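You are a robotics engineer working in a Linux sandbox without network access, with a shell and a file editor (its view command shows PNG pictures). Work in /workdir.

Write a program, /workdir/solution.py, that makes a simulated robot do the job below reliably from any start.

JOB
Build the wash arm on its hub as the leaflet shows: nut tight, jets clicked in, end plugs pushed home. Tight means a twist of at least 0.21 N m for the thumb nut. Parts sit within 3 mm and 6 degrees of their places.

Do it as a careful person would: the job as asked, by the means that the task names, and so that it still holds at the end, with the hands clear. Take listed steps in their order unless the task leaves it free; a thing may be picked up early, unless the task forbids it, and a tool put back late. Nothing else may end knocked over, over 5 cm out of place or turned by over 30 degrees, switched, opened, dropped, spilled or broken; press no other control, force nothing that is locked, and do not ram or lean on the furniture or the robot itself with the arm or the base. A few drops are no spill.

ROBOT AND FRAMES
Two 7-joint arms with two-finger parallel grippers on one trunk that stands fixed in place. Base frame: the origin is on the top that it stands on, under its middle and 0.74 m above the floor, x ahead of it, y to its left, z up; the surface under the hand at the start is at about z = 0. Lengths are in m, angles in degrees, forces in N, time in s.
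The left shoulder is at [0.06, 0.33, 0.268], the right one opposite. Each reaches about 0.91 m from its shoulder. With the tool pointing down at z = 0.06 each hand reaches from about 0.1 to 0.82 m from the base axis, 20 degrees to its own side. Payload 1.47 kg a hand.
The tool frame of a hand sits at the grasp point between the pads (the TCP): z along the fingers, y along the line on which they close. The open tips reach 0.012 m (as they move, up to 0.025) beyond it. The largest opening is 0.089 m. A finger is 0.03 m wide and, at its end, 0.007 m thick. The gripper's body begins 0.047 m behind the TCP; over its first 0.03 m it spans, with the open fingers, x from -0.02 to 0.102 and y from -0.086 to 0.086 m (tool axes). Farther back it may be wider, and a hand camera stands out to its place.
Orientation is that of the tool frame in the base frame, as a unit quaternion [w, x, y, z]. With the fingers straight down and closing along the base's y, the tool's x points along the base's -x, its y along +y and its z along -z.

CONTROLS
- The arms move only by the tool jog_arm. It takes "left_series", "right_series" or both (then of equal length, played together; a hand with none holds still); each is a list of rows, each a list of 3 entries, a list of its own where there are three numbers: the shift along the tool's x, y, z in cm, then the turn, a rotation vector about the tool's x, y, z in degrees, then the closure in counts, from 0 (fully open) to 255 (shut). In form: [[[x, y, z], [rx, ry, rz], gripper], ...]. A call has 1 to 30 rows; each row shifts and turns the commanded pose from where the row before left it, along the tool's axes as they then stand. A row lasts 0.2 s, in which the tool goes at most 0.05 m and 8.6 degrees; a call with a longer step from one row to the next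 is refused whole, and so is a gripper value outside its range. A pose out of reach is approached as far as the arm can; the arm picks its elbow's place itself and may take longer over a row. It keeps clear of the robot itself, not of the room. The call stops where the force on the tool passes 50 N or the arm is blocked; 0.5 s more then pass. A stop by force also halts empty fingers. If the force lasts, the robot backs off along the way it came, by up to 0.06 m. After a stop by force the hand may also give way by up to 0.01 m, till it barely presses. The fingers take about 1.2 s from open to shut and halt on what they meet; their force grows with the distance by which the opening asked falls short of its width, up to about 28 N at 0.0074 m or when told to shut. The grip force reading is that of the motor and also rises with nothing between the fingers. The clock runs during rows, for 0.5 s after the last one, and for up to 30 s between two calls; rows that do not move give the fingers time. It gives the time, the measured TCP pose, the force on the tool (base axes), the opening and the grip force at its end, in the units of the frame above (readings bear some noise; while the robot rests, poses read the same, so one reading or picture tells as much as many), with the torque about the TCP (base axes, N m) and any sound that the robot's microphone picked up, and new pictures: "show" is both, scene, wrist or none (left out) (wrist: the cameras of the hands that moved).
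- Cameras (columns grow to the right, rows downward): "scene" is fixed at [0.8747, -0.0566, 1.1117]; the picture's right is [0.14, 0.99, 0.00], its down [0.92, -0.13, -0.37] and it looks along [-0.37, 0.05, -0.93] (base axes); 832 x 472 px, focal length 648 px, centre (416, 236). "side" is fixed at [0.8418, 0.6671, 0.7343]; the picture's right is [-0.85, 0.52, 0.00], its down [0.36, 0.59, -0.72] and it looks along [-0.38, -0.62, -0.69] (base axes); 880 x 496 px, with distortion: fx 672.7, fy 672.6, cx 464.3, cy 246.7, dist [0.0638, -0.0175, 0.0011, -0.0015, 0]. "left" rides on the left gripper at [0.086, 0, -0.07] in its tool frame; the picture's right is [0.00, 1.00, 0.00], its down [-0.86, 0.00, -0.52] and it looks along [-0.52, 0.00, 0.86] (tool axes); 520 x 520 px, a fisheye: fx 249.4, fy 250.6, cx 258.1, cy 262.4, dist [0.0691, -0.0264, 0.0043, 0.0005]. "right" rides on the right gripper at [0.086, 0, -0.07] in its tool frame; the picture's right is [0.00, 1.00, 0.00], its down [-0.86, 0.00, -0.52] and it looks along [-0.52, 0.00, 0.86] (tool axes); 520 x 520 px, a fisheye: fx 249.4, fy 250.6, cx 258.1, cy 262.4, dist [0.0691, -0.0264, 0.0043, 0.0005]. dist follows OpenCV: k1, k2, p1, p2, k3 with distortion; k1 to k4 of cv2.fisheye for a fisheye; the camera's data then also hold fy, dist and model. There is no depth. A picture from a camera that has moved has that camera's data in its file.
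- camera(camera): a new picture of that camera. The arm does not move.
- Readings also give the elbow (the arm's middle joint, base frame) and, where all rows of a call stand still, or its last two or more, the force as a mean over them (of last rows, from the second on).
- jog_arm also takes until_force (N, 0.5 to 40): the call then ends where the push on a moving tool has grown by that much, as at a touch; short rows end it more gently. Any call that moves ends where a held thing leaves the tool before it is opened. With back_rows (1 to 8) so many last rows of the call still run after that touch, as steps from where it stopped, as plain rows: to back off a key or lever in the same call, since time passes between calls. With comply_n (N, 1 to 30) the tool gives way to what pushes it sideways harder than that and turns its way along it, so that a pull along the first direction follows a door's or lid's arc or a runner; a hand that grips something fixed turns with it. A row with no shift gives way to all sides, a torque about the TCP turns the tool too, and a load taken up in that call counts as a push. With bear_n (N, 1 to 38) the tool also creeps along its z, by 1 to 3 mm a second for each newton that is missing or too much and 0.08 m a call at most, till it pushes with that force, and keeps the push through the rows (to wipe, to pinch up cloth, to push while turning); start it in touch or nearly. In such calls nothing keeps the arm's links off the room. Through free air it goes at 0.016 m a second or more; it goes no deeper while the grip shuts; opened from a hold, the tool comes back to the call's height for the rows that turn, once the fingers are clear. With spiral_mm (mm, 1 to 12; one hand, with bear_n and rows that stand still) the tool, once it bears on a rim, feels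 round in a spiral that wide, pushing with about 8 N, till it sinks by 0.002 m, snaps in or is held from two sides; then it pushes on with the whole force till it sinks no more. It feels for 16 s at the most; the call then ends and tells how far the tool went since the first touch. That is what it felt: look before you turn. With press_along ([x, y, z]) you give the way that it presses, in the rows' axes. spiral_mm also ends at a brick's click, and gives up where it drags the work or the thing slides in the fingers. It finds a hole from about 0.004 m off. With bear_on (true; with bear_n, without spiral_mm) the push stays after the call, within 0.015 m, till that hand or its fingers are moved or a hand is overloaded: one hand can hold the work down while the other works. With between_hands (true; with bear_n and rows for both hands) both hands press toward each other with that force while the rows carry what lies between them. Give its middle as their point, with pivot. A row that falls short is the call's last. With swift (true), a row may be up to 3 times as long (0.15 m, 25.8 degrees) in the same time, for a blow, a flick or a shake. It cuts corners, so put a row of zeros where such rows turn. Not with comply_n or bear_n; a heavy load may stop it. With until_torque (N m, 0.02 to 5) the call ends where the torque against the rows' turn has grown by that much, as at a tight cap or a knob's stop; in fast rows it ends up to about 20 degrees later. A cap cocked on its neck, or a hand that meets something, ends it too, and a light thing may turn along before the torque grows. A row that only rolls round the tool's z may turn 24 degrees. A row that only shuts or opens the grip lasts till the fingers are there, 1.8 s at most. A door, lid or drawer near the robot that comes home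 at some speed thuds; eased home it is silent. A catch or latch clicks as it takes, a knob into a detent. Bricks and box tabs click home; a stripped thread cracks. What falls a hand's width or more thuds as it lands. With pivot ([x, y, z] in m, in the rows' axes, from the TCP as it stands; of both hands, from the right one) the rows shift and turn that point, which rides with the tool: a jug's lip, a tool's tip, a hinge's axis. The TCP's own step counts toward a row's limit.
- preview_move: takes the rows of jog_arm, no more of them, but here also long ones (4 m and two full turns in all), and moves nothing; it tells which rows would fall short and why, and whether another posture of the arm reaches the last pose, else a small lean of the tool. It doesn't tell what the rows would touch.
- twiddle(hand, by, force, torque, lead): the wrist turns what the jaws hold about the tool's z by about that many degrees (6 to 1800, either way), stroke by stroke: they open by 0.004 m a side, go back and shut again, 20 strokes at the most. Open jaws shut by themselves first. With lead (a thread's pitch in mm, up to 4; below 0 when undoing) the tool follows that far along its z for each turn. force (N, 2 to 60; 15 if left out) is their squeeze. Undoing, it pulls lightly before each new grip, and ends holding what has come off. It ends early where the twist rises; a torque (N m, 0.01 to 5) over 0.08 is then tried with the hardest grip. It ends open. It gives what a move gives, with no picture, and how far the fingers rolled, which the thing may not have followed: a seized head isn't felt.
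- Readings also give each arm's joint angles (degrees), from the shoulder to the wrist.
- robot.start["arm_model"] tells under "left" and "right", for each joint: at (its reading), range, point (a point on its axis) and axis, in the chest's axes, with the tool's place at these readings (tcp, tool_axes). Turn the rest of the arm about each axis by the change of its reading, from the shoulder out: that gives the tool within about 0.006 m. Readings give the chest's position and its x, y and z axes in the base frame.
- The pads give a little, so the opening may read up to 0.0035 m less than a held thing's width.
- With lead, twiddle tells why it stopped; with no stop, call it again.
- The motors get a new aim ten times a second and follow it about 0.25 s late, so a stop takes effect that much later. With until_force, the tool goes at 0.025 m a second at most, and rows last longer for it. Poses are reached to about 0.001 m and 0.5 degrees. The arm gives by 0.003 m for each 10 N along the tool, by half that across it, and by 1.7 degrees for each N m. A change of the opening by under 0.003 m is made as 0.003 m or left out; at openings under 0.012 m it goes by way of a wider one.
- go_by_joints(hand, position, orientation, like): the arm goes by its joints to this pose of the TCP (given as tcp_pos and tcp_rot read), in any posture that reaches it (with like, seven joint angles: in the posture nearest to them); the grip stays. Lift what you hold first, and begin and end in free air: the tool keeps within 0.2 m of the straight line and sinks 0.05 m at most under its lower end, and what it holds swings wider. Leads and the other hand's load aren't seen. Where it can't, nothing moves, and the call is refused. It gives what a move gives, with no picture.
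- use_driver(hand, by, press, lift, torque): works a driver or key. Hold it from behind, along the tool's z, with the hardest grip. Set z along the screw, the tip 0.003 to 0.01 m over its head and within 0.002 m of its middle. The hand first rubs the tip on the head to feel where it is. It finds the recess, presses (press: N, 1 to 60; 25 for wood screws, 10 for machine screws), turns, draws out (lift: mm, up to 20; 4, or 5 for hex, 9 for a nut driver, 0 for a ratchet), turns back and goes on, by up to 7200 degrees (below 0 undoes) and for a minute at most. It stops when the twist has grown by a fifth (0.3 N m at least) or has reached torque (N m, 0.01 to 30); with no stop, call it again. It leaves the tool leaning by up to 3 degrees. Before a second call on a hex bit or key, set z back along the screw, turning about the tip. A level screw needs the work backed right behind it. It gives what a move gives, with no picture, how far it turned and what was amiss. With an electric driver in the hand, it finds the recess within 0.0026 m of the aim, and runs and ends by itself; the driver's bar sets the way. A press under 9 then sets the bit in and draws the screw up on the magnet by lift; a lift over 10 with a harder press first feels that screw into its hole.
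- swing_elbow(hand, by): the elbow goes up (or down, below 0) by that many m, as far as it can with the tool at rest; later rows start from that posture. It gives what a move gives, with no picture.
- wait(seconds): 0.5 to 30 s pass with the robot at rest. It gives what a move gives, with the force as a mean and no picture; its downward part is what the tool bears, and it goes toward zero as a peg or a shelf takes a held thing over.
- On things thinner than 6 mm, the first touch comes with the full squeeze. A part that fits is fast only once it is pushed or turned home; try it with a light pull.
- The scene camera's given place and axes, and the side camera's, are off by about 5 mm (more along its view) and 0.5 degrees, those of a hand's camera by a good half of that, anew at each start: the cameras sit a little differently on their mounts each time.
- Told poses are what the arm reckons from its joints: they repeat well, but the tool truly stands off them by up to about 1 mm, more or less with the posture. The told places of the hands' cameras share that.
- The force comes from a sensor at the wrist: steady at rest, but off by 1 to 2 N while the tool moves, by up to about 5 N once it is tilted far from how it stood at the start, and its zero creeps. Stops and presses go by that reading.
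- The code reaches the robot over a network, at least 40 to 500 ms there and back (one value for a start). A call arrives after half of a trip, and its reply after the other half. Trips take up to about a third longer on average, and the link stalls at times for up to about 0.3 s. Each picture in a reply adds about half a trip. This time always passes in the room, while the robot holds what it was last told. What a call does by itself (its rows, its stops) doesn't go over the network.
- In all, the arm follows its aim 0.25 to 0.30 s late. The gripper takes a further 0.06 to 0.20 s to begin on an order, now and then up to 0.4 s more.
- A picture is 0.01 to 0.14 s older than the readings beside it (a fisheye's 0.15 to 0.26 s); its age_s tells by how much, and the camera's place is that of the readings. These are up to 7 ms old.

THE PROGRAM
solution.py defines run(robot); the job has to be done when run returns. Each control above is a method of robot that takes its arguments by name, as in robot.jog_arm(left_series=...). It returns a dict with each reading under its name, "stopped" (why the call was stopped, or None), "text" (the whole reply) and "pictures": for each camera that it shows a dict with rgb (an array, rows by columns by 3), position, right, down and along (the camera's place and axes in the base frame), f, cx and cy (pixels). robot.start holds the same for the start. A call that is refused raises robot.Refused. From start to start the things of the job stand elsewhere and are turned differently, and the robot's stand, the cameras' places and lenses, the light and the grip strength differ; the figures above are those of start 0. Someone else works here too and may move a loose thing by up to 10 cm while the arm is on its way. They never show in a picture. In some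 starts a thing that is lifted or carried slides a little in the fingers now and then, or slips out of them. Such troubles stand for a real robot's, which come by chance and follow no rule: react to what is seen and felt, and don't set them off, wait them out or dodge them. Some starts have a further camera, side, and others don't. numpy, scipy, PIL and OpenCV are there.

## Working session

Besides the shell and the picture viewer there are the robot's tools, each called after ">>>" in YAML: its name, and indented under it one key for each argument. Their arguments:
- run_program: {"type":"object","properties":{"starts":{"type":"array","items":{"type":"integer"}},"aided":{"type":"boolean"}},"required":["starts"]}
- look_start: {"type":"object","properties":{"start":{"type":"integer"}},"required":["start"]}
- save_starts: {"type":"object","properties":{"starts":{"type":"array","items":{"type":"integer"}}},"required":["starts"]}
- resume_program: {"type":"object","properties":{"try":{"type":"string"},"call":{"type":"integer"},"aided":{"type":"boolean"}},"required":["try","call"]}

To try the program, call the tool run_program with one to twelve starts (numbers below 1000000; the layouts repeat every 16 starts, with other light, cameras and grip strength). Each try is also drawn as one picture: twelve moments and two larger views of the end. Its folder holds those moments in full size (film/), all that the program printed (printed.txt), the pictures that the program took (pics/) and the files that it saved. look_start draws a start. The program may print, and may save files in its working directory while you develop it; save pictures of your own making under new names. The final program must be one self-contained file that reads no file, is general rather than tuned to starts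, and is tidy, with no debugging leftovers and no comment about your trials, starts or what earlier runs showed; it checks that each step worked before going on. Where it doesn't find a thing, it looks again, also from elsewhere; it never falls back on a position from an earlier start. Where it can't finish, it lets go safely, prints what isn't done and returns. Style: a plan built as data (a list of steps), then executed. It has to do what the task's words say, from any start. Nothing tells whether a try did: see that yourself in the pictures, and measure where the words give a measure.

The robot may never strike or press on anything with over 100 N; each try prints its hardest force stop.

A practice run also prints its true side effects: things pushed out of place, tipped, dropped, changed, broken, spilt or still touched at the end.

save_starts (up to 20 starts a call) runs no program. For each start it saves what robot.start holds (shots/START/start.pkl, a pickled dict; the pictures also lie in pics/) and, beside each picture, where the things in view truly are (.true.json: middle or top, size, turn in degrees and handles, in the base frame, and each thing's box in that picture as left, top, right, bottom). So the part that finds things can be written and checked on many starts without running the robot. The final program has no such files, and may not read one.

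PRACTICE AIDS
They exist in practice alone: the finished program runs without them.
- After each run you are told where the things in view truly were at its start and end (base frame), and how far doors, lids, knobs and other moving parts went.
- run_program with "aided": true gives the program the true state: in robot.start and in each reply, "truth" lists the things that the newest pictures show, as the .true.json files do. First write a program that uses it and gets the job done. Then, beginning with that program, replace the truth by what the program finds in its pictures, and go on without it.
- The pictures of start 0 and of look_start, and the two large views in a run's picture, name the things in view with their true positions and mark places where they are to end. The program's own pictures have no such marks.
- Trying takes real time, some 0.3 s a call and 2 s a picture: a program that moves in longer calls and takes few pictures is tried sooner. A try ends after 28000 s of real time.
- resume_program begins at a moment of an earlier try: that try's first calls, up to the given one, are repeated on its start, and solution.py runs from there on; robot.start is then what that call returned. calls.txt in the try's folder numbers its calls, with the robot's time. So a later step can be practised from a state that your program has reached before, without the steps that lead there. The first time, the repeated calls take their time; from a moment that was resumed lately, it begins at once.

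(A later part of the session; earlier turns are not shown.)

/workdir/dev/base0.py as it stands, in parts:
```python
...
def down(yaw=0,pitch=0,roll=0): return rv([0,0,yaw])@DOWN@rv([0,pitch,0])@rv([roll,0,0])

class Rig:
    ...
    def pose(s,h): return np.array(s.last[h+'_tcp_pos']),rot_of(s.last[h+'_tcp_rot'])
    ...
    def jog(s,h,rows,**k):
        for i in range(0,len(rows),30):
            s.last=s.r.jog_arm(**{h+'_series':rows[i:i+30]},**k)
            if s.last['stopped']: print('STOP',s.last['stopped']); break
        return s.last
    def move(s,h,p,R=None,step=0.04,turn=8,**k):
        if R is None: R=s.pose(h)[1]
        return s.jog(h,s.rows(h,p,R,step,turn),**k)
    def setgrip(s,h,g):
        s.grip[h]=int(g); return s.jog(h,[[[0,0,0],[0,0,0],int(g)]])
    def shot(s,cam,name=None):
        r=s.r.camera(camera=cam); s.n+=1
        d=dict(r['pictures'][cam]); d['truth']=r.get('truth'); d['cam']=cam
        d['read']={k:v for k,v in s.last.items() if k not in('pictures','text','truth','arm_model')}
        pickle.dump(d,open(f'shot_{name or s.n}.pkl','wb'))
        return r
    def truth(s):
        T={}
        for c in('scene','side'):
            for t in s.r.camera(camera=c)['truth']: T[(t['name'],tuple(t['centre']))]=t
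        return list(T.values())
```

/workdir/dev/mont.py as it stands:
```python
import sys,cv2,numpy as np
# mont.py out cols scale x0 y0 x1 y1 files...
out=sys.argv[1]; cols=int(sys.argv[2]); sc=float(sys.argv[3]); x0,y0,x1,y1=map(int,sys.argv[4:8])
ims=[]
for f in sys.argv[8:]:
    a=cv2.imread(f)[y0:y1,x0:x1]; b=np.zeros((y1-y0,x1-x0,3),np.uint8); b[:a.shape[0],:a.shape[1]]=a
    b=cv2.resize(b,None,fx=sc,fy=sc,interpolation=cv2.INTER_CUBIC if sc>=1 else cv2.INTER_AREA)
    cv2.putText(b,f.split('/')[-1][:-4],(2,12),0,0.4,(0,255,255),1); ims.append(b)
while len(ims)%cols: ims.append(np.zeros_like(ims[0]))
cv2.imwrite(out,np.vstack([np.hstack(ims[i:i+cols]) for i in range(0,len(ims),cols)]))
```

View /workdir/tmp/A.png

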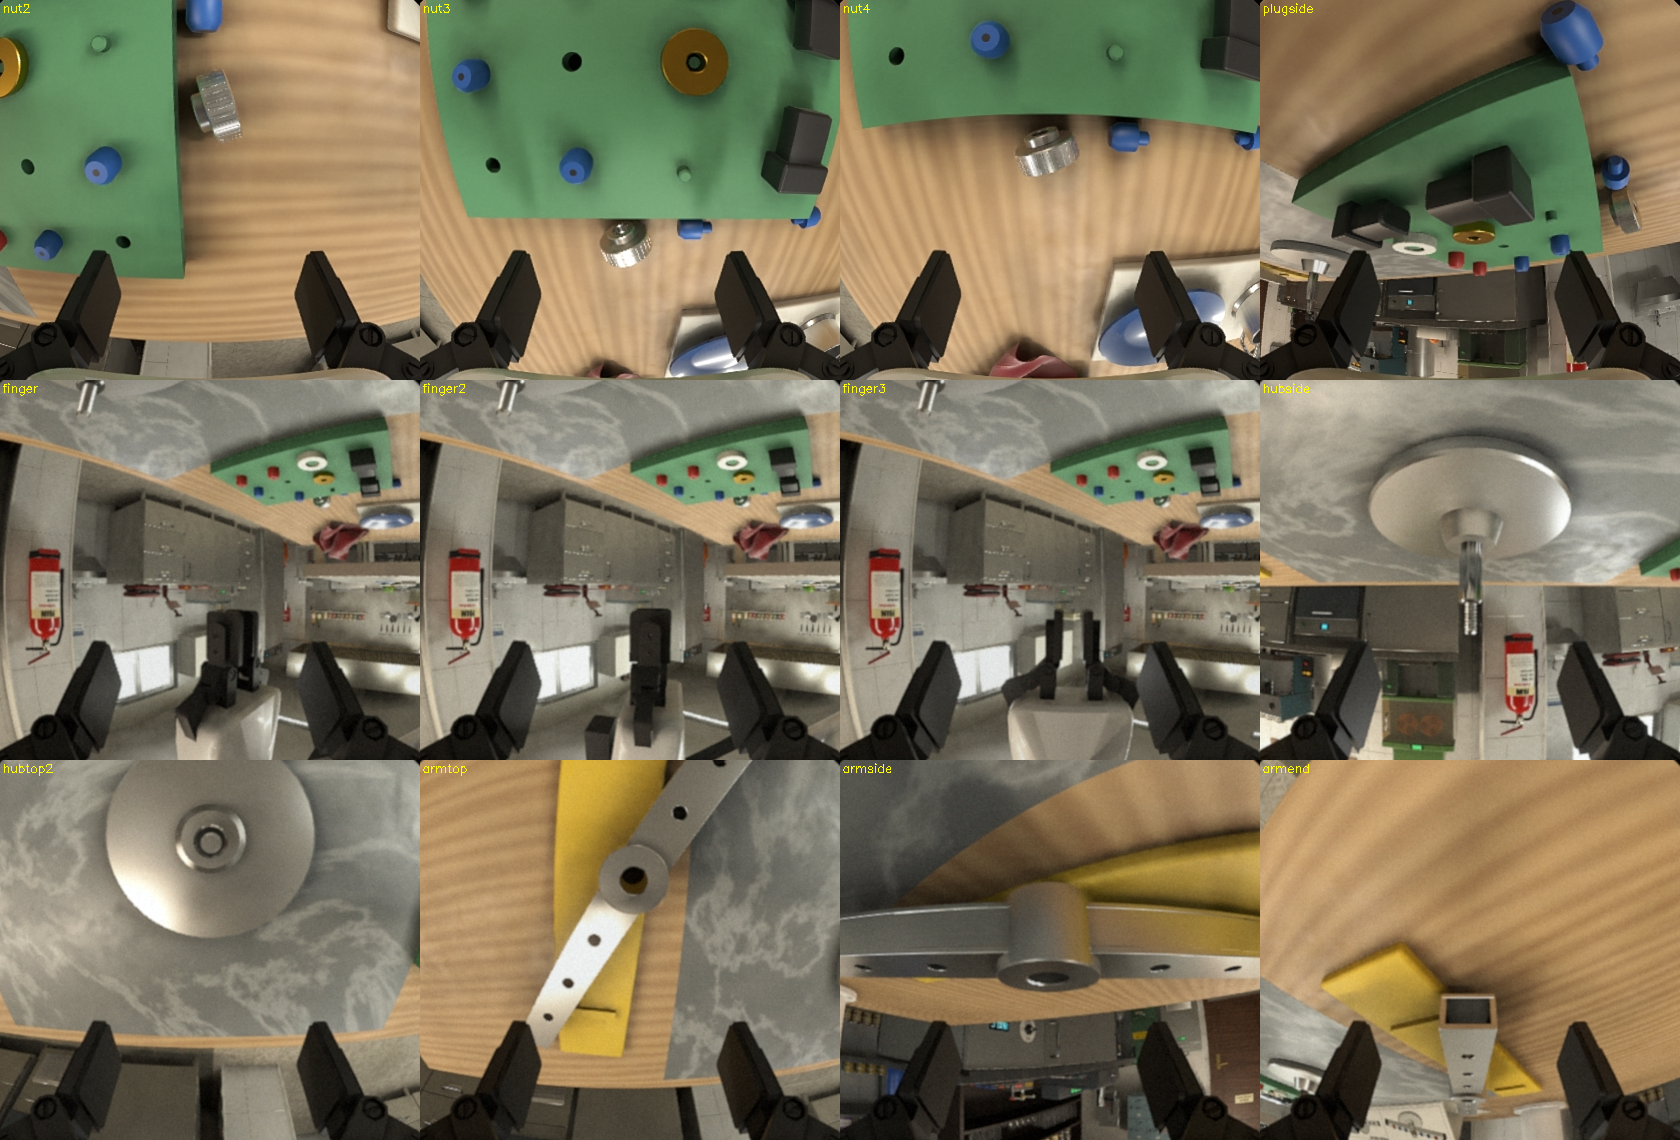

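```bash
cd /workdir
cat > dev/cam0.py <<'E'
import numpy as np, cv2, pickle
from scipy.spatial.transform import Rotation as Rot
from scipy.optimize import least_squares
class V:
    def __init__(s,d,corr=np.zeros(6)):
        s.d=d; s.rgb=d['rgb']; s.R0=np.array([d['right'],d['down'],d['along']]).T; s.p0=np.array(d['position']); s.set(corr)
    def set(s,c):
        s.R=s.R0@Rot.from_rotvec(c[3:6]).as_matrix(); s.p=s.p0+s.R0@c[:3]; return s
    def proj(s,P):
        d=s.d; q=(np.asarray(P)-s.p)@s.R; r=np.hypot(q[...,0],q[...,1])+1e-12; t=np.arctan2(r,q[...,2]); k=d['dist']
        td=t*(1+k[0]*t**2+k[1]*t**4+k[2]*t**6+k[3]*t**8)
        return np.stack([d['f']*td*q[...,0]/r+d['cx'],d['fy']*td*q[...,1]/r+d['cy']],-1)
    def ray(s,uv):
        d=s.d; uv=np.asarray(uv,float); x=(uv[...,0]-d['cx'])/d['f']; y=(uv[...,1]-d['cy'])/d['fy']; td=np.hypot(x,y)+1e-12; t=td.copy(); k=d['dist']
        for _ in range(12): t=td/(1+k[0]*t**2+k[1]*t**4+k[2]*t**6+k[3]*t**8)
        return np.stack([np.sin(t)*x/td,np.sin(t)*y/td,np.cos(t)],-1)@s.R.T
    def hit(s,uv,z):
        r=s.ray(uv); return s.p+r*((z-s.p[2])/r[...,2])[...,None]
    def plane(s,o,ex,ey,w,h,res):
        u,v=np.meshgrid(np.arange(-w,w+1e-9,res),np.arange(-h,h+1e-9,res))
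        uv=s.proj(np.asarray(o)+u[...,None]*np.asarray(ex)+v[...,None]*np.asarray(ey)).astype(np.float32)
        return cv2.remap(s.rgb,uv[...,0],uv[...,1],cv2.INTER_CUBIC)
def load(run,n,c=np.zeros(6)): return V(pickle.load(open(f'/workdir/runs/{run}/shot_{n}.pkl','rb')),c)
def grid(im,w,h,res,step=0.01):
    im=np.ascontiguousarray(im[...,::-1])
    for x in np.arange(-int(w/step),int(w/step)+1):
        for y in np.arange(-int(h/step),int(h/step)+1):
            cv2.drawMarker(im,(int(round((x*step+w)/res)),int(round((y*step+h)/res))),(0,0,255) if x==0 or y==0 else (0,255,255),0,5,1)
    return im
E
cat > dev/e3.py <<'E'
def run(robot):
    g=Rig(robot)
    # start 4: calibration views, then physics
    g.move('left',[0.45,0.4,0.3],down(0))
    c=np.array([0.39,-0.03,0.0]); i=0
    for yaw,z,pit in ((0,0.14,0),(-45,0.08,0),(-90,0.13,0),(-135,0.11,0),(-180,0.15,0),(-225,0.09,0),(-270,0.06,0)):
        R=down(yaw,pit); p=c+[0.03,0,z]-R[:,0]*0.03
        g.move('right',[p[0],p[1],0.15],R); g.move('right',p,R); robot.wait(seconds=0.5); g.shot('right',f'c{i}'); i+=1
        g.move('right',[p[0],p[1],0.15],R)
    hub=np.array([0.535,0.021,0])
    for yaw in (-270,-180,-90,0):
        R=down(yaw); g.move('right',hub+[0,0,0.125]-R[:,0]*0.04,R); robot.wait(seconds=0.5); g.shot('right',f'h{-yaw}')
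    g.move('right',hub+[-0.0,0,0.16],down(0,-40)); g.move('right',hub+[0.0,0,0.11],down(0,-40)); robot.wait(seconds=0.5); g.shot('right','hs')
    g.move('right',hub+[0,0,0.15],down(0))
    g.setgrip('right',120)
    g.move('right',hub+[0,0,0.07],down(0)); g.move('right',hub+[0,0,0.07],down(0))
    print('free',robot.wait(seconds=1)['right_force'])
    r=g.setgrip('right',255); print(r['right_grip_width'],r['right_finger_force'],r['right_force'])
    for k in range(6):
        r=g.jog('right',[[[0.1,0,0],[0,0,0],255]]); print('drag',r['right_tcp_pos'],r['right_force'],r['right_ft_torque'])
    g.setgrip('right',120);g.setgrip('right',255)
    for k in range(7):
        r=g.jog('right',[[[0,0,-0.15],[0,0,0],255]]); print('lift',r['right_tcp_pos'],r['right_force'])
    g.shot('right','lifted')
    g.jog('right',[[[0,0,0.15],[0,0,0],255]]*7,until_force=15)
    g.setgrip('right',120)
    g.move('right',hub+[0,0,0.15],down(0))
    g.setgrip('left',255)
    g.move('left',[0.44,0.44,0.1],down(0)); g.move('left',[0.44,0.43,0.03],down(0))
    for k in range(10):
        r=g.jog('left',[[[0,-0.15,0],[0,0,0],255]]); print('board',r['left_tcp_pos'],r['left_force'])
    g.move('left',[0.44,0.44,0.1],down(0))
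E
cat dev/base0.py dev/e3.py > solution.py
```

```text
(no output)
```

>>> run_program:
  starts: [4]
  aided: true

```text
start 4: the program ran to its end; ended at 102 s after 91 calls; force stops 0; side effects: none; picture: runs/004_start4/film.png
truly, at the start (base frame, m): wash arm hub middle [0.535, 0.021, 0.047], turned 169.0 degrees; bearing ring middle [0.46, 0.275, 0.023], turned 90.0 degrees; wash arm middle [0.498, -0.268, 0.026], turned 149.0 degrees; end plug middle [0.4, 0.295, 0.029], turned -90.0 degrees; end plug middle [0.4, 0.365, 0.029], turned 90.0 degrees; brass spacer middle [0.46, 0.33, 0.022], turned 90.0 degrees; blue jet middle [0.565, 0.33, 0.021], turned 90.0 degrees; blue jet middle [0.515, 0.33, 0.021], turned 90.0 degrees; red jet middle [0.565, 0.28, 0.021], turned 90.0 degrees; blue jet middle [0.515, 0.38, 0.021], turned 90.0 degrees; blue jet middle [0.526, 0.424, 0.008], turned -179.0 degrees; red jet middle [0.535, 0.227, 0.008], turned 50.0 degrees; thumb nut middle [0.46, 0.385, 0.027], turned 90.0 degrees; green drying board middle [0.48, 0.33, 0.013], turned 90.0 degrees; wash arm leaflet middle [0.183, -0.044, 0.133], turned 90.0 degrees; glass holder middle [0.26, 0.597, 0.035], turned 90.0 degrees
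truly, at the end (base frame, m): wash arm hub middle [0.528, 0.021, 0.047], turned 169.0 degrees; bearing ring middle [0.464, 0.263, 0.023], turned 92.0 degrees; wash arm middle [0.498, -0.268, 0.026], turned 149.0 degrees; end plug middle [0.404, 0.281, 0.029], turned -88.0 degrees; end plug middle [0.402, 0.351, 0.029], turned 92.0 degrees; brass spacer middle [0.463, 0.318, 0.022], turned 92.0 degrees; blue jet middle [0.567, 0.321, 0.021], turned 92.0 degrees; blue jet middle [0.517, 0.319, 0.021], turned 92.0 degrees; red jet middle [0.569, 0.271, 0.021], turned 92.0 degrees; blue jet middle [0.516, 0.369, 0.021], turned 92.0 degrees; blue jet middle [0.526, 0.424, 0.008], turned -179.0 degrees; red jet middle [0.54, 0.223, 0.008], turned -40.0 degrees; thumb nut middle [0.461, 0.372, 0.027], turned 92.0 degrees; green drying board middle [0.483, 0.318, 0.013], turned 92.0 degrees; blue saucer middle [0.38, 0.6, 0.018], turned 90.0 degrees; white serving board middle [0.285, 0.6, 0.005], turned 90.0 degrees
free [0.0, 0.1, -0.1]
0.0156 27.8 [0.0, 1.1, 0.3]
drag [0.5352, 0.0211, 0.0696] [-0.6, 0.0, 0.8] [0.08, 0.05, -0.1]
drag [0.5351, 0.0211, 0.0696] [4.7, 2.9, 0.2] [0.2, -0.06, 0.04]
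drag [0.535, 0.0211, 0.0696] [4.2, 2.6, 0.2] [0.03, 0.0, -0.02]
drag [0.535, 0.0211, 0.0696] [6.5, 3.6, 0.0] [-0.1, -0.1, 0.01]
drag [0.5348, 0.0211, 0.0696] [7.4, 3.0, -0.1] [0.16, -0.13, 0.04]
drag [0.5341, 0.0205, 0.0698] [9.1, 3.9, 0.0] [-0.01, -0.15, 0.06]
lift [0.5333, 0.0203, 0.0696] [7.4, 3.7, 0.0]
lift [0.5321, 0.0196, 0.0695] [6.5, 2.7, -3.1]
lift [0.5308, 0.0192, 0.0697] [5.5, 1.8, -2.9]
lift [0.5303, 0.0189, 0.0697] [5.1, 2.5, -5.0]
lift [0.5297, 0.0184, 0.0698] [4.4, 2.0, -7.5]
lift [0.5284, 0.0178, 0.0698] [2.4, 0.2, -8.2]
lift [0.528, 0.02, 0.0723] [0.2, 0.1, -18.8]
board [0.4402, 0.4285, 0.0299] [0.3, 0.0, 0.1]
board [0.44, 0.4281, 0.0299] [0.3, 0.6, -0.3]
board [0.4403, 0.427, 0.03] [-0.5, 3.0, 0.1]
board [0.4404, 0.4248, 0.0302] [-0.8, 2.5, 0.8]
board [0.4399, 0.4237, 0.0304] [0.4, 2.4, 0.1]
board [0.4404, 0.4222, 0.03] [0.2, 2.4, -0.1]
board [0.4406, 0.4208, 0.0304] [0.5, 2.3, -0.6]
board [0.44, 0.419, 0.0306] [-0.2, 1.5, 0.3]
board [0.4401, 0.4171, 0.0302] [-0.5, 2.3, 0.3]
board [0.4407, 0.4149, 0.0304] [-0.3, 1.1, 0.7]
```

```bash
cd /workdir
cat >> dev/cam0.py <<'E'
def matches(vs,centres,half=0.012,res=0.0006,search=0.008):
    M=[]
    for c in centres:
        ok=[v for v in vs if (lambda uv:(np.hypot(*(uv-260))<210) and uv[1]<275)(v.proj(c)) and (v.p[2])/np.linalg.norm(v.p-c)>0.7]
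        if len(ok)<2: continue
        ok.sort(key=lambda v:np.linalg.norm(v.p-c))
        def G(v,h):
            a=v.plane(c,[1,0,0],[0,1,0],h,h,res).astype(np.float32).mean(2); a=np.log(a+10); return cv2.GaussianBlur(a,(0,0),1)-cv2.GaussianBlur(a,(0,0),5)
        n=int(round(search/res)); T=G(ok[0],half+n*res)[n:-n,n:-n]
        for v in ok[1:]:
            r=cv2.matchTemplate(G(v,half+n*res),T,cv2.TM_CCOEFF_NORMED); y,x=np.unravel_index(r.argmax(),r.shape)
            if r.max()<0.8 or min(x,y)<1 or max(x,y)>2*n-1: continue
            g=np.array([r[y,x+1]-r[y,x-1],r[y+1,x]-r[y-1,x]])/2; hxy=(r[y+1,x+1]+r[y-1,x-1]-r[y+1,x-1]-r[y-1,x+1])/4
            H=-np.array([[r[y,x+1]+r[y,x-1]-2*r[y,x],hxy],[hxy,r[y+1,x]+r[y-1,x]-2*r[y,x]]])
            if np.linalg.eigvalsh(H)[0]<0.015: continue
            d=(np.array([x-n,y-n])+np.linalg.solve(H,g))*res
            M.append((ok[0],ok[0].proj(c),v,v.proj(c+[d[0],d[1],0])))
    return M
def calib(vs,centres,fitz=True):
    x=np.zeros(7)
    for it in range(3):
        M=matches(vs,centres,search=0.012 if it==0 else 0.004)
        def f(x):
            for v in vs: v.set(x[:6])
            return np.r_[np.concatenate([(a.hit(u,x[6])-b.hit(w,x[6]))[:2] for a,u,b,w in M])/0.0003,x[:3]/0.003,x[3:6]/0.006,x[6]/(0.001 if fitz else 1e-6)]
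        r=least_squares(f,x,loss='soft_l1',x_scale=0.001); x=r.x; f(x)
    print(len(M),'t',(x[:3]*1000).round(2),'r',np.degrees(x[3:6]).round(2),'z',round(x[6]*1000,2),'res',np.median(abs(r.fun))*0.3)
    return x[:6]
E
cat > tmp/c1.py <<'E'
exec(open('/workdir/dev/cam0.py').read())
run='004_start4'
vs=[load(run,f'c{i}') for i in range(7)]
C=[np.array([x,y,0]) for x in np.arange(0.31,0.62,0.025) for y in np.arange(-0.18,0.18,0.025) if np.hypot(x-.535,y-.021)>0.1]
for v in vs:
    r=v.d['read']; R=Rot.from_quat(np.roll(r['right_tcp_rot'],-1)).as_matrix(); print(((v.p0-r['right_tcp_pos'])@R*1000).round(1),(R.T@v.R0).round(3).ravel())
c=calib(vs,C); calib(vs[::2],C); calib(vs[1::2],C); calib(vs,C,False)
np.save('/workdir/tmp/c4.npy',c)
ims=[]
for n,z in (('h0',0.012),('h90',0.012),('h180',0.093),('h0',0.093)):
    v=load(run,n,c); ims.append(grid(v.plane([.535,.021,z],[1,0,0],[0,1,0],.1,.1,.0004),.1,.1,.0004))
v=load(run,'hs',c); ims.append(grid(v.plane([.535,.021,0.05],[0,1,0],[0,0,-1],.05,.05,.0002),.05,.05,.0002))
v=load(run,'c1',c); r=v.d['read']; R=Rot.from_quat(np.roll(r['right_tcp_rot'],-1)).as_matrix()
ims.append(grid(v.plane(r['right_tcp_pos']+R@[0.015,0,-0.02],R[:,1],-R[:,2],.075,.075,.0003),.075,.075,.0003))
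cv2.imwrite('/workdir/tmp/a.png',np.vstack([np.hstack(ims[:3]),np.hstack(ims[3:])]))
E
python3 tmp/c1.py
```

```text
[ 85.6  -1.2 -69.1] [ 0.    -0.856 -0.517  1.     0.001 -0.001  0.001 -0.517  0.856]
[ 84.7  -0.5 -68.8] [-0.    -0.856 -0.517  1.     0.    -0.001  0.001 -0.517  0.856]
[ 84.3   0.5 -69.1] [ 0.001 -0.856 -0.517  1.     0.001  0.     0.    -0.517  0.856]
[ 85.5   1.3 -69.6] [-0.    -0.857 -0.516  1.    -0.    -0.001  0.    -0.516  0.857]
[ 86.7   0.7 -69. ] [ 0.    -0.856 -0.517  1.     0.     0.001 -0.    -0.517  0.856]
[ 87.5   0.6 -69.3] [ 0.    -0.856 -0.517  1.     0.001 -0.001  0.001 -0.516  0.856]
[ 87.5  -0.2 -68.9] [ 0.001 -0.855 -0.518  1.     0.002 -0.001  0.002 -0.518  0.855]
69 t [-1.02 -1.71 -5.51] r [0.07 0.14 0.14] z 0.1 res 0.14999051303570682
25 t [-1.09 -1.71 -4.76] r [0.13 0.17 0.09] z -0.16 res 0.14896159100533252
17 t [-1.24 -1.89 -6.35] r [0.01 0.17 0.13] z -0.14 res 0.10747011632433746
68 t [-1.04 -1.75 -5.45] r [0.08 0.14 0.14] z 0.0 res 0.14530410167129526
```

View /workdir/tmp/a.png

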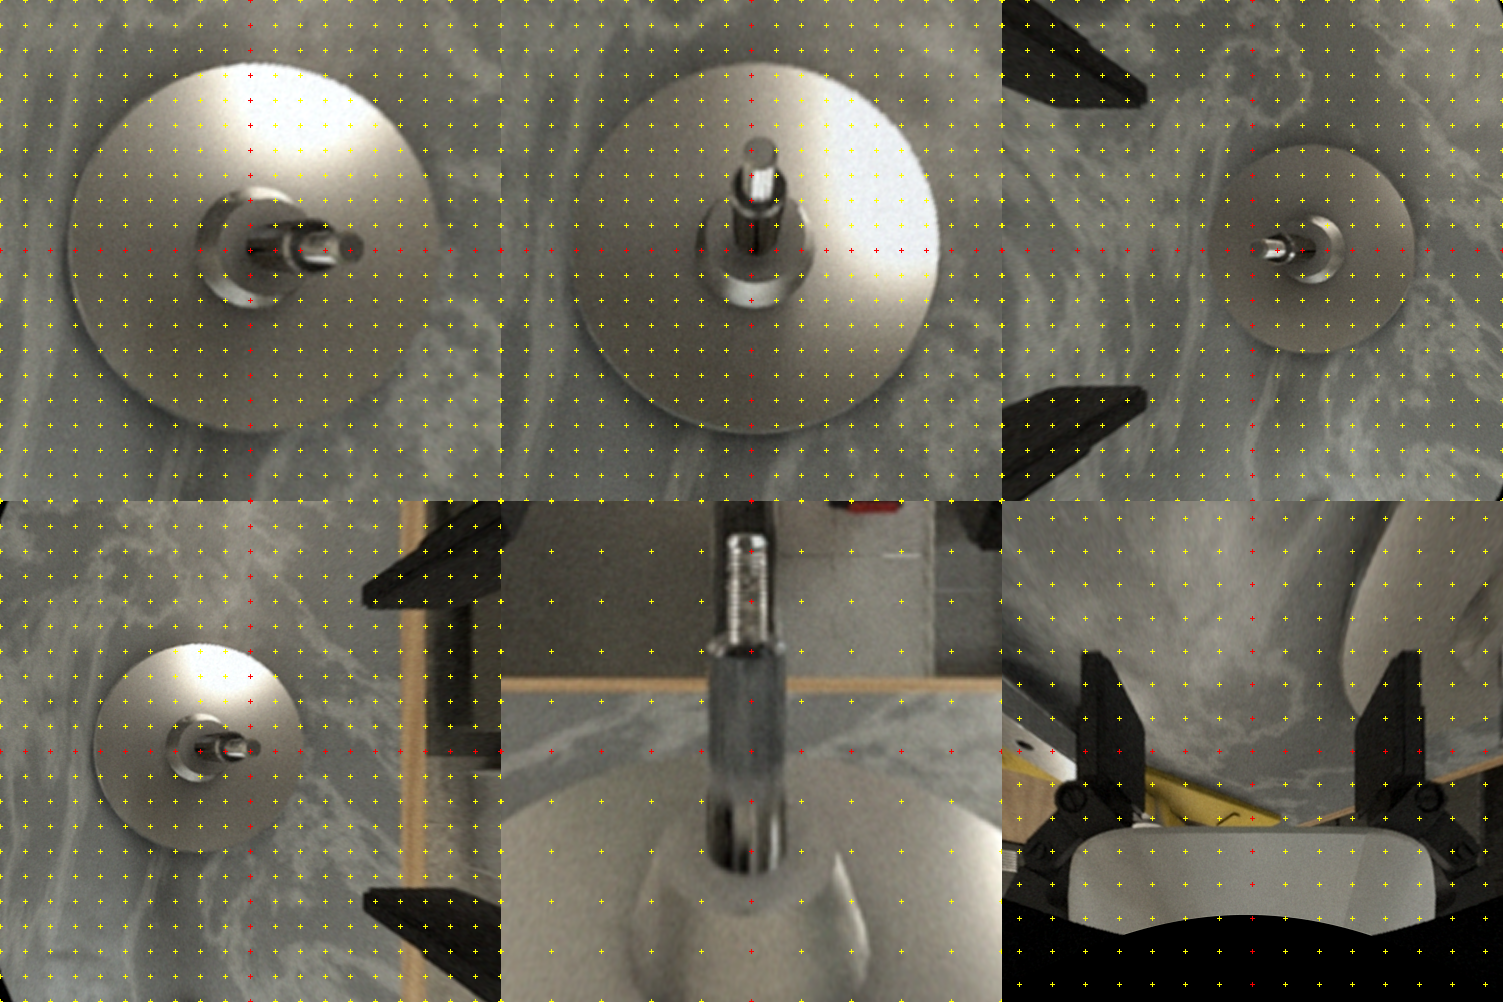

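```bash
cd /workdir && cat > tmp/c2.py <<'E'
exec(open('/workdir/dev/cam0.py').read())
import glob
for run in ('002_start0','003_start9','004_start4'):
  for f in sorted(glob.glob(f'/workdir/runs/{run}/shot_*.pkl'))[:12]:
    d=pickle.load(open(f,'rb')); r=d['read']; h=d['cam']; v=V(d)
    M=np.array([[0,-.8563,-.5165],[1,0,0],[0,-.5165,.8563]]); R=v.R0@M.T
    print(run,f.split('shot_')[1][:-4],h,np.round(r[h+'_tcp_pos'],2),((v.p0-R@[.086,0,-.07]-r[h+'_tcp_pos'])*1000).round(1))
run='004_start4'
def ld(n,c=np.zeros(6)):
    v=load(run,n); r=v.d['read']; R=v.R0@M.T; v.p0=r['right_tcp_pos']+R@[.086,0,-.07]; return v.set(c)
vs=[ld(f'c{i}') for i in range(7)]
C=[np.array([x,y,0]) for x in np.arange(0.31,0.62,0.025) for y in np.arange(-0.18,0.18,0.025) if np.hypot(x-.535,y-.021)>0.1]
c=calib(vs,C); calib(vs[::2],C); calib(vs[1::2],C)
for s in range(8):
    d=pickle.load(open(f'/workdir/shots/{s}/start.pkl','rb'))
    for h in('left','right'):
        v=V(d['pictures'][h]); m=d['arm_model'][h]; R=np.array(m['tool_axes']).T
        print(s,h,((v.p0-d[h+'_tcp_pos'])@R*1000).round(1),(R.T@v.R0)[:,2].round(3),v.d['f'],v.d['cx'],v.d['cy'],v.d['dist'],v.rgb.shape)
E
python3 tmp/c2.py
```

```text
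002_start0 a left [0.5  0.25 0.08] [0.2 0.9 0.5]
002_start0 b left [0.59 0.3  0.06] [-0.1  0.8  0.5]
002_start0 c left [0.58 0.16 0.06] [-0.5  0.5  0.4]
002_start0 d left [0.42 0.23 0.07] [0.  0.5 0.2]
002_start0 e left [0.42 0.23 0.07] [-0.2  0.6  0.1]
002_start0 f right [ 0.4  -0.09  0.13] [-1.6  0.2 -0.4]
002_start0 g right [ 0.53 -0.38  0.08] [-1.4 -0.1 -0.6]
003_start9 armend right [ 0.59 -0.47  0.06] [-1.   0.2 -1. ]
003_start9 armside right [ 0.43 -0.38  0.08] [-0.7  0.7 -0.2]
003_start9 armtop right [ 0.5  -0.37  0.12] [-0.3  0.6 -0.1]
003_start9 armtop2 right [ 0.43 -0.38  0.12] [-0.6  0.7 -0.5]
003_start9 finger right [ 0.45 -0.03  0.22] [-2.   0.4 -0.1]
003_start9 finger2 right [ 0.45 -0.03  0.22] [-1.  -0.  -0.5]
003_start9 finger3 right [ 0.45 -0.03  0.22] [-1.   0.1 -0.5]
003_start9 hubside right [ 0.44 -0.07  0.12] [-0.9  0.8 -0.4]
003_start9 hubtop right [ 0.52 -0.07  0.12] [-1.5  0.3 -0.3]
003_start9 hubtop2 right [ 0.58 -0.07  0.12] [-0.9 -0.  -0.4]
003_start9 nut1 left [0.5  0.33 0.07] [0.9 1.1 0.3]
003_start9 nut2 left [0.56 0.33 0.06] [-0.5  0.7  0.7]
004_start4 c0 right [ 0.45 -0.03  0.14] [ 0.5 -1.3 -0.9]
004_start4 c1 right [ 0.44 -0.05  0.08] [ 0.6 -1.4 -1.2]
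004_start4 c2 right [ 0.42 -0.06  0.13] [ 0.5 -1.7 -0.8]
004_start4 c3 right [ 0.4  -0.05  0.11] [ 0.6 -1.2 -0.5]
004_start4 c4 right [ 0.39 -0.03  0.15] [ 0.7 -0.8 -0.9]
004_start4 c5 right [ 0.4  -0.01  0.09] [ 0.6 -1.4 -0.7]
004_start4 c6 right [0.42 0.   0.06] [ 0.2 -1.4 -0.9]
004_start4 h0 right [0.58 0.02 0.13] [ 0.5 -1.4 -0.8]
004_start4 h180 right [0.5  0.02 0.13] [ 0.8 -0.8 -0.9]
004_start4 h270 right [0.54 0.06 0.12] [ 1.  -1.3 -0.6]
004_start4 h90 right [ 0.53 -0.02  0.12] [ 0.4 -1.  -0.6]
004_start4 hs right [0.54 0.02 0.11] [-0.  -1.1 -1. ]
64 t [-0.3  -2.28 -5.68] r [-0.   -0.04  0.02] z -0.05 res 0.18656148518919613
28 t [-0.09 -2.17 -4.86] r [ 0.07 -0.05 -0.09] z -0.24 res 0.1948995081884897
17 t [-1.08 -2.82 -3.3 ] r [-0.01  0.13  0.09] z -0.11 res 0.1018826841500259
0 left [ 86.    1.2 -70.4] [-0.516 -0.     0.856] 249.4 258.1 262.4 [ 0.0691 -0.0264  0.0043  0.0005] (520, 520, 3)
0 right [ 87.3   0.2 -69.4] [-0.516 -0.     0.856] 249.4 258.1 262.4 [ 0.0691 -0.0264  0.0043  0.0005] (520, 520, 3)
1 left [ 86.7   0.4 -70.5] [-0.517 -0.001  0.856] 249.4 258.1 262.4 [ 0.0691 -0.0264  0.0043  0.0005] (520, 520, 3)
1 right [ 86.9  -0.7 -69.1] [-0.517 -0.     0.856] 249.4 258.1 262.4 [ 0.0691 -0.0264  0.0043  0.0005] (520, 520, 3)
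2 left [ 85.7  -1.  -70.1] [-0.517  0.001  0.856] 249.4 258.1 262.4 [ 0.0691 -0.0264  0.0043  0.0005] (520, 520, 3)
2 right [ 85.4   0.7 -69.2] [-0.517  0.001  0.856] 249.4 258.1 262.4 [ 0.0691 -0.0264  0.0043  0.0005] (520, 520, 3)
3 left [ 87.3  -0.8 -70.1] [-0.516 -0.001  0.857] 249.4 258.1 262.4 [ 0.0691 -0.0264  0.0043  0.0005] (520, 520, 3)
3 right [ 85.6  -1.1 -69.1] [-0.516 -0.001  0.857] 249.4 258.1 262.4 [ 0.0691 -0.0264  0.0043  0.0005] (520, 520, 3)
4 left [ 87.3  -0.7 -70.4] [-0.518 -0.     0.856] 249.4 258.1 262.4 [ 0.0691 -0.0264  0.0043  0.0005] (520, 520, 3)
4 right [ 85.7  -1.2 -69.1] [-0.518 -0.     0.855] 249.4 258.1 262.4 [ 0.0691 -0.0264  0.0043  0.0005] (520, 520, 3)
5 left [ 86.7  -0.9 -70.1] [-0.518 -0.001  0.855] 249.4 258.1 262.4 [ 0.0691 -0.0264  0.0043  0.0005] (520, 520, 3)
5 right [ 85.1  -0.2 -69.3] [-0.518 -0.001  0.856] 249.4 258.1 262.4 [ 0.0691 -0.0264  0.0043  0.0005] (520, 520, 3)
6 left [ 85.2   0.3 -70. ] [-0.517 -0.002  0.856] 249.4 258.1 262.4 [ 0.0691 -0.0264  0.0043  0.0005] (520, 520, 3)
6 right [ 86.6   1.  -69.1] [-0.517 -0.002  0.856] 249.4 258.1 262.4 [ 0.0691 -0.0264  0.0043  0.0005] (520, 520, 3)
7 left [ 85.7  -0.9 -70.2] [-0.517  0.     0.856] 249.4 258.1 262.4 [ 0.0691 -0.0264  0.0043  0.0005] (520, 520, 3)
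7 right [ 85.1   0.4 -69.3] [-0.517 -0.     0.856] 249.4 258.1 262.4 [ 0.0691 -0.0264  0.0043  0.0005] (520, 520, 3)
```

```bash
cd /workdir && cat >> dev/base0.py <<'E'

def extra(r): return ' | '.join(l for l in r['text'].split('\n') if not l.startswith(('left_','right_','chest','clock','left joints','right joints')))
def rep(tag,r,h): print(tag,r['clock'],r[h+'_tcp_pos'],'F',r[h+'_force'],'T',r[h+'_ft_torque'],'w',r[h+'_grip_width'],extra(r))
def cnt(w): return int(round(255*(1-w/0.0888)))
def tr(g,name): return [t for t in g.truth() if t['name']==name]
def show(g,*names): print('   TRUE',[(t['name'],t['centre'],t.get('yaw'),t.get('tilt')) for t in g.truth() if t['name'] in names])
def still(g,h,n=1): return [[[0,0,0],[0,0,0],g.grip[h]]]*n
def pick(g,h,p,R,w,up=0.15):
    p=np.array(p,float); g.grip[h]=cnt(w); g.move(h,[*g.pose(h)[0][:2],max(up,g.pose(h)[0][2])]); g.move(h,[p[0],p[1],up],R); g.move(h,p+[0,0,0.02],R); g.move(h,p,R,step=0.005)
    rep('grip',g.setgrip(h,255),h); g.move(h,p+[0,0,0.02],step=0.005); rep('lifted',g.move(h,[p[0],p[1],up]),h)
E
cat > dev/e4.py <<'E'
def run(robot):
    g=Rig(robot); L,R='left','right'
    hub=np.array([0.535,0.021,0])
    g.move(R,[0.45,-0.27,0.25],down(0))
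    pick(g,L,[0.46,0.275,0.0437],down(-90),0.05)
    g.shot(L,'ringheld')
    g.move(L,hub+[0,0,0.15],down(-40)); g.move(L,hub+[0,0,0.125],down(-40)); g.shot(L,'ringover')
    rep('ring down',g.move(L,hub+[0,0,0.045],down(-40),step=0.004,until_force=4),L)
    g.setgrip(L,cnt(0.05)); g.move(L,hub+[0,0,0.15]); show(g,'bearing ring','wash arm hub'); g.shot(L,'ringon')
    g.move(L,[0.46,0.33,0.15],down(-90))
    pick(g,R,[0.498,-0.268,0.04],down(-31),0.07)
    g.shot(R,'armheld')
    g.move(R,hub+[0,0,0.15],down(40)); g.move(R,hub+[0,0,0.128],down(40))
    rep('arm down',g.move(R,hub+[0,0,0.06],down(40),step=0.004,until_force=4),R)
    if g.pose(R)[0][2]>0.075:
        rep('spiral',g.jog(R,still(g,R,5),bear_n=8,spiral_mm=4),R)
        rep('arm down',g.move(R,[*g.pose(R)[0][:2],0.06],down(40),step=0.004,until_force=4),R)
    g.setgrip(R,cnt(0.06)); g.move(R,hub+[0,0,0.15]); show(g,'wash arm','wash arm hub'); g.shot(R,'armon')
    g.move(R,[0.45,-0.27,0.25],down(0))
    pick(g,L,[0.46,0.33,0.044],down(-90),0.045)
    g.shot(L,'spacerheld')
    g.move(L,hub+[0,0,0.15],down(-40)); g.move(L,hub+[0,0,0.125],down(-40))
    rep('spacer down',g.move(L,hub+[0,0,0.085],down(-40),step=0.002,until_force=4),L)
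    if g.pose(L)[0][2]>0.105:
        rep('spiral',g.jog(L,still(g,L,5),bear_n=8,spiral_mm=4),L)
        rep('down',g.move(L,[*g.pose(L)[0][:2],0.085],down(-40),step=0.002,until_force=4),L)
    g.setgrip(L,cnt(0.05)); g.move(L,hub+[0,0,0.15]); show(g,'brass spacer','wash arm hub'); g.shot(L,'spaceron')
    pick(g,L,[0.46,0.385,0.047],down(-90),0.047)
    g.shot(L,'nutheld')
    g.move(L,hub+[0,0,0.15],down(-40)); g.move(L,hub+[0,0,0.128],down(-40))
    rep('nut down',g.move(L,hub+[0,0,0.1],down(-40),step=0.001,until_force=3),L); show(g,'thumb nut')
    rep('spiral',g.jog(L,still(g,L,5),bear_n=6,spiral_mm=3),L); show(g,'thumb nut')
    for i in range(4):
        g.last=robot.twiddle(hand=L,by=1080,force=25,torque=0.3,lead=1.25); rep('twiddle',g.last,L); show(g,'thumb nut','wash arm','wash arm hub'); print(g.last['left_joint angles'])
    print({k:v for k,v in g.last.items() if k not in('text','truth') and not k.startswith(('left_','right_'))})
    g.setgrip(L,cnt(0.05)); g.move(L,hub+[0,0,0.15]); g.shot(L,'nuton')
E
cat dev/base0.py dev/e4.py > solution.py
```

```text
(no output)
```

>>> run_program:
  starts: [4]
  aided: true

```text
start 4: the program ran to its end; ended at 280 s after 83 calls; force stops 0; side effects: none; picture: runs/005_start4/film.png
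truly, at the start (base frame, m): wash arm hub middle [0.535, 0.021, 0.047], turned 169.0 degrees; bearing ring middle [0.46, 0.275, 0.023], turned 90.0 degrees; wash arm middle [0.498, -0.268, 0.026], turned 149.0 degrees; end plug middle [0.4, 0.295, 0.029], turned -90.0 degrees; end plug middle [0.4, 0.365, 0.029], turned 90.0 degrees; brass spacer middle [0.46, 0.33, 0.022], turned 90.0 degrees; blue jet middle [0.565, 0.33, 0.021], turned 90.0 degrees; blue jet middle [0.515, 0.33, 0.021], turned 90.0 degrees; red jet middle [0.565, 0.28, 0.021], turned 90.0 degrees; blue jet middle [0.515, 0.38, 0.021], turned 90.0 degrees; blue jet middle [0.526, 0.424, 0.008], turned -179.0 degrees; red jet middle [0.535, 0.227, 0.008], turned 50.0 degrees; thumb nut middle [0.46, 0.385, 0.027], turned 90.0 degrees; green drying board middle [0.48, 0.33, 0.013], turned 90.0 degrees; wash arm leaflet middle [0.183, -0.044, 0.133], turned 90.0 degrees; glass holder middle [0.26, 0.597, 0.035], turned 90.0 degrees
truly, at the end (base frame, m): wash arm hub middle [0.534, 0.023, 0.047], turned 169.0 degrees; wash arm middle [0.534, 0.023, 0.055], turned -140.0 degrees; end plug middle [0.4, 0.295, 0.029], turned -90.0 degrees; end plug middle [0.4, 0.365, 0.029], turned 90.0 degrees; brass spacer middle [0.534, 0.022, 0.076], turned 141.0 degrees; blue jet middle [0.565, 0.33, 0.021], turned 90.0 degrees; blue jet middle [0.515, 0.33, 0.021], turned 90.0 degrees; red jet middle [0.565, 0.28, 0.021], turned 90.0 degrees; blue jet middle [0.515, 0.38, 0.021], turned 90.0 degrees; blue jet middle [0.526, 0.424, 0.008], turned -179.0 degrees; red jet middle [0.535, 0.227, 0.008], turned 50.0 degrees; thumb nut middle [0.534, 0.023, 0.088], turned 117.0 degrees; yellow drying board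 middle [0.479, -0.253, 0.008], turned 99.0 degrees; green drying board middle [0.48, 0.33, 0.013], turned 90.0 degrees; wash arm leaflet middle [0.183, -0.044, 0.133], turned 90.0 degrees
.0, 0.0] w 0.0319 
lifted 77.6 [0.4593, 0.3853, 0.1498] F [0.1, -0.6, -0.8] T [0.08, 0.03, 0.0] w 0.0319 
STOP stopped in row 9 (left hand): the force on the tool changed by as much as was asked; the commanded pose now lies on the row's line, as far along as the tool got
nut down 85.2 [0.5353, 0.0203, 0.1216] F [0.1, 0.0, -0.7] T [0.02, 0.02, 0.0] w 0.0319 stopped in row 9 (left hand): the force on the tool changed by as much as was asked; the commanded pose now lies on the row's line, as far along as the tool got
   TRUE [('thumb nut', [0.535, 0.021, 0.101], 140.0, 0)]
spiral 103.0 [0.5343, 0.0225, 0.1171] F [-5.2, 4.4, 6.7] T [0.09, 0.09, 0.01] w 0.0319 the left tool went since the first touch: [-0.0009, 0.0015, -0.0003]
   TRUE [('thumb nut', [0.534, 0.023, 0.096], 140.0, 0), ('thumb nut', [0.534, 0.022, 0.096], 140.0, 0)]
twiddle 170.8 [0.5344, 0.0221, 0.1118] F [0.4, -0.4, 0.1] T [0.05, 0.08, 0.0] w 0.048 fingers rolled: 1080.0 | strokes: 7
   TRUE [('wash arm hub', [0.534, 0.023, 0.047], 169.0, 0), ('wash arm', [0.534, 0.023, 0.055], -140.0, 0), ('thumb nut', [0.534, 0.023, 0.092], 140.0, 0)]
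[16.3, 26.4, 18.9, 103.3, -10.2, 51.7, -1.3]
twiddle 238.5 [0.5337, 0.0225, 0.1078] F [0.2, -0.2, 0.1] T [0.04, 0.05, 0.01] w 0.048 fingers rolled: 1080.0 | strokes: 7
   TRUE [('wash arm hub', [0.534, 0.023, 0.047], 169.0, 0), ('wash arm', [0.534, 0.023, 0.055], -140.0, 0), ('thumb nut', [0.534, 0.023, 0.089], 139.0, 0)]
[-5.8, 34.9, 46.4, 101.5, -30.2, 57.3, -168.8]
twiddle 264.3 [0.5337, 0.0225, 0.1081] F [0.1, -0.2, 0.2] T [0.02, 0.03, 0.01] w 0.048 fingers rolled: 52.0 | strokes: 2 | stopped: the twist at the wrist rose to the torque asked for
   TRUE [('wash arm hub', [0.534, 0.023, 0.047], 169.0, 0), ('wash arm', [0.534, 0.023, 0.055], -140.0, 0), ('thumb nut', [0.534, 0.023, 0.088], 119.0, 0)]
[20.6, 26.0, 14.1, 103.7, -8.3, 50.9, 0.1]
twiddle 277.4 [0.5339, 0.0224, 0.108] F [0.0, -0.4, -0.1] T [0.05, 0.01, 0.01] w 0.0449 fingers rolled: 1.0 | strokes: 2 | stopped: the twist at the wrist rose to the torque asked for
   TRUE [('wash arm hub', [0.534, 0.023, 0.047], 169.0, 0), ('wash arm', [0.534, 0.023, 0.055], -140.0, 0), ('thumb nut', [0.534, 0.023, 0.088], 117.0, 0)]
[20.3, 26.0, 14.4, 103.7, -8.3, 50.9, -1.5]
{'stopped': 'the twist at the wrist rose to the torque asked for', 'clock': 277.4, 'chest position': [-0.0, -0.0001, 0.2681], 'chest axes': [[1.0, 0.0, 0.0], [0.0, 1.0, 0.0], [0.0, 0.0, 1.0]], 'fingers rolled': 1.0, 'strokes': 2, 'pictures': {}}
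```

```bash
cd /workdir && cat $(ls -d runs/* | tail -1)/printed.txt | sed 's/the commanded pose now lies on the row.s line, as far along as the tool got//; s/the force on the tool changed by as much as was asked/TOUCH/' | head -24
```

```text
grip 10.9 [0.46, 0.2755, 0.044] F [0.0, -0.2, 0.4] T [0.03, 0.02, 0.01] w 0.036 
lifted 13.6 [0.4603, 0.2754, 0.1504] F [0.2, -0.2, -0.2] T [0.04, 0.03, 0.0] w 0.036 
STOP stopped in row 10 (left hand): TOUCH; 
ring down 19.6 [0.5347, 0.021, 0.0947] F [0.2, 0.0, -0.3] T [0.0, 0.05, 0.0] w 0.036 stopped in row 10 (left hand): TOUCH; 
   TRUE [('wash arm hub', [0.535, 0.021, 0.047], 169.0, 0), ('bearing ring', [0.535, 0.021, 0.069], 138.0, 8)]
grip 32.1 [0.4974, -0.2673, 0.0396] F [-0.2, -0.3, 0.8] T [0.04, 0.11, 0.02] w 0.042 
lifted 35.0 [0.4977, -0.268, 0.1498] F [0.2, 0.1, -2.4] T [-0.03, 0.03, 0.02] w 0.042 
STOP stopped in row 17 (right hand): TOUCH; 
arm down 42.5 [0.535, 0.02, 0.0683] F [-0.3, -0.2, -1.9] T [0.02, -0.02, 0.02] w 0.042 stopped in row 17 (right hand): TOUCH; 
   TRUE [('wash arm hub', [0.535, 0.021, 0.047], 169.0, 0), ('wash arm', [0.535, 0.021, 0.055], -140.0, 0)]
grip 54.0 [0.46, 0.33, 0.0441] F [-0.1, 0.0, 0.4] T [0.0, 0.03, 0.01] w 0.03 
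lifted 56.7 [0.4594, 0.33, 0.1497] F [0.3, -0.4, -0.6] T [0.06, 0.06, 0.0] w 0.03 
STOP stopped in row 16 (left hand): TOUCH; 
spacer down 64.0 [0.5354, 0.0207, 0.098] F [-0.1, 0.1, 0.7] T [0.0, 0.04, 0.01] w 0.03 stopped in row 16 (left hand): TOUCH; 
   TRUE [('wash arm hub', [0.535, 0.021, 0.047], 169.0, 0), ('brass spacer', [0.535, 0.021, 0.076], 140.0, 0)]
grip 74.9 [0.46, 0.3846, 0.0477] F [-0.7, 0.1, 0.5] T [-0.02, 0.0, 0.0] w 0.0319 
lifted 77.6 [0.4593, 0.3853, 0.1498] F [0.1, -0.6, -0.8] T [0.08, 0.03, 0.0] w 0.0319 
STOP stopped in row 9 (left hand): TOUCH; 
nut down 85.2 [0.5353, 0.0203, 0.1216] F [0.1, 0.0, -0.7] T [0.02, 0.02, 0.0] w 0.0319 stopped in row 9 (left hand): TOUCH; 
   TRUE [('thumb nut', [0.535, 0.021, 0.101], 140.0, 0)]
spiral 103.0 [0.5343, 0.0225, 0.1171] F [-5.2, 4.4, 6.7] T [0.09, 0.09, 0.01] w 0.0319 the left tool went since the first touch: [-0.0009, 0.0015, -0.0003]
   TRUE [('thumb nut', [0.534, 0.023, 0.096], 140.0, 0), ('thumb nut', [0.534, 0.022, 0.096], 140.0, 0)]
twiddle 170.8 [0.5344, 0.0221, 0.1118] F [0.4, -0.4, 0.1] T [0.05, 0.08, 0.0] w 0.048 fingers rolled: 1080.0 | strokes: 7
   TRUE [('wash arm hub', [0.534, 0.023, 0.047], 169.0, 0), ('wash arm', [0.534, 0.023, 0.055], -140.0, 0), ('thumb nut', [0.534, 0.023, 0.092], 140.0, 0)]
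```

```bash
cd /workdir
cat > tmp/c3.py <<'E'
exec(open('/workdir/dev/cam0.py').read())
run='005_start4'; c=np.load('/workdir/tmp/c4.npy')
a=np.radians(40); ex=np.array([np.cos(a),np.sin(a),0]); ey=np.array([-np.sin(a),np.cos(a),0])
v=load(run,'armon',c); A=grid(v.plane([.5355,.020,0.066],ex,ey,.195,.03,.00025),.195,.03,.00025)
ims=[cv2.resize(load(run,n).rgb[150:450,110:410,::-1],(390,390),interpolation=cv2.INTER_CUBIC) for n in('ringheld','ringover','ringon','armheld','spacerheld','spaceron','nutheld','nuton')]
cv2.imwrite('/workdir/tmp/a.png',np.vstack([A[:,:1560],np.hstack(ims[:4]),np.hstack(ims[4:])]))
E
python3 tmp/c3.py; tail -3 runs/005_start4/calls.txt
```

```text
81 278.8 s jog_arm
82 279.9 s jog_arm
83 280.0 s camera
```

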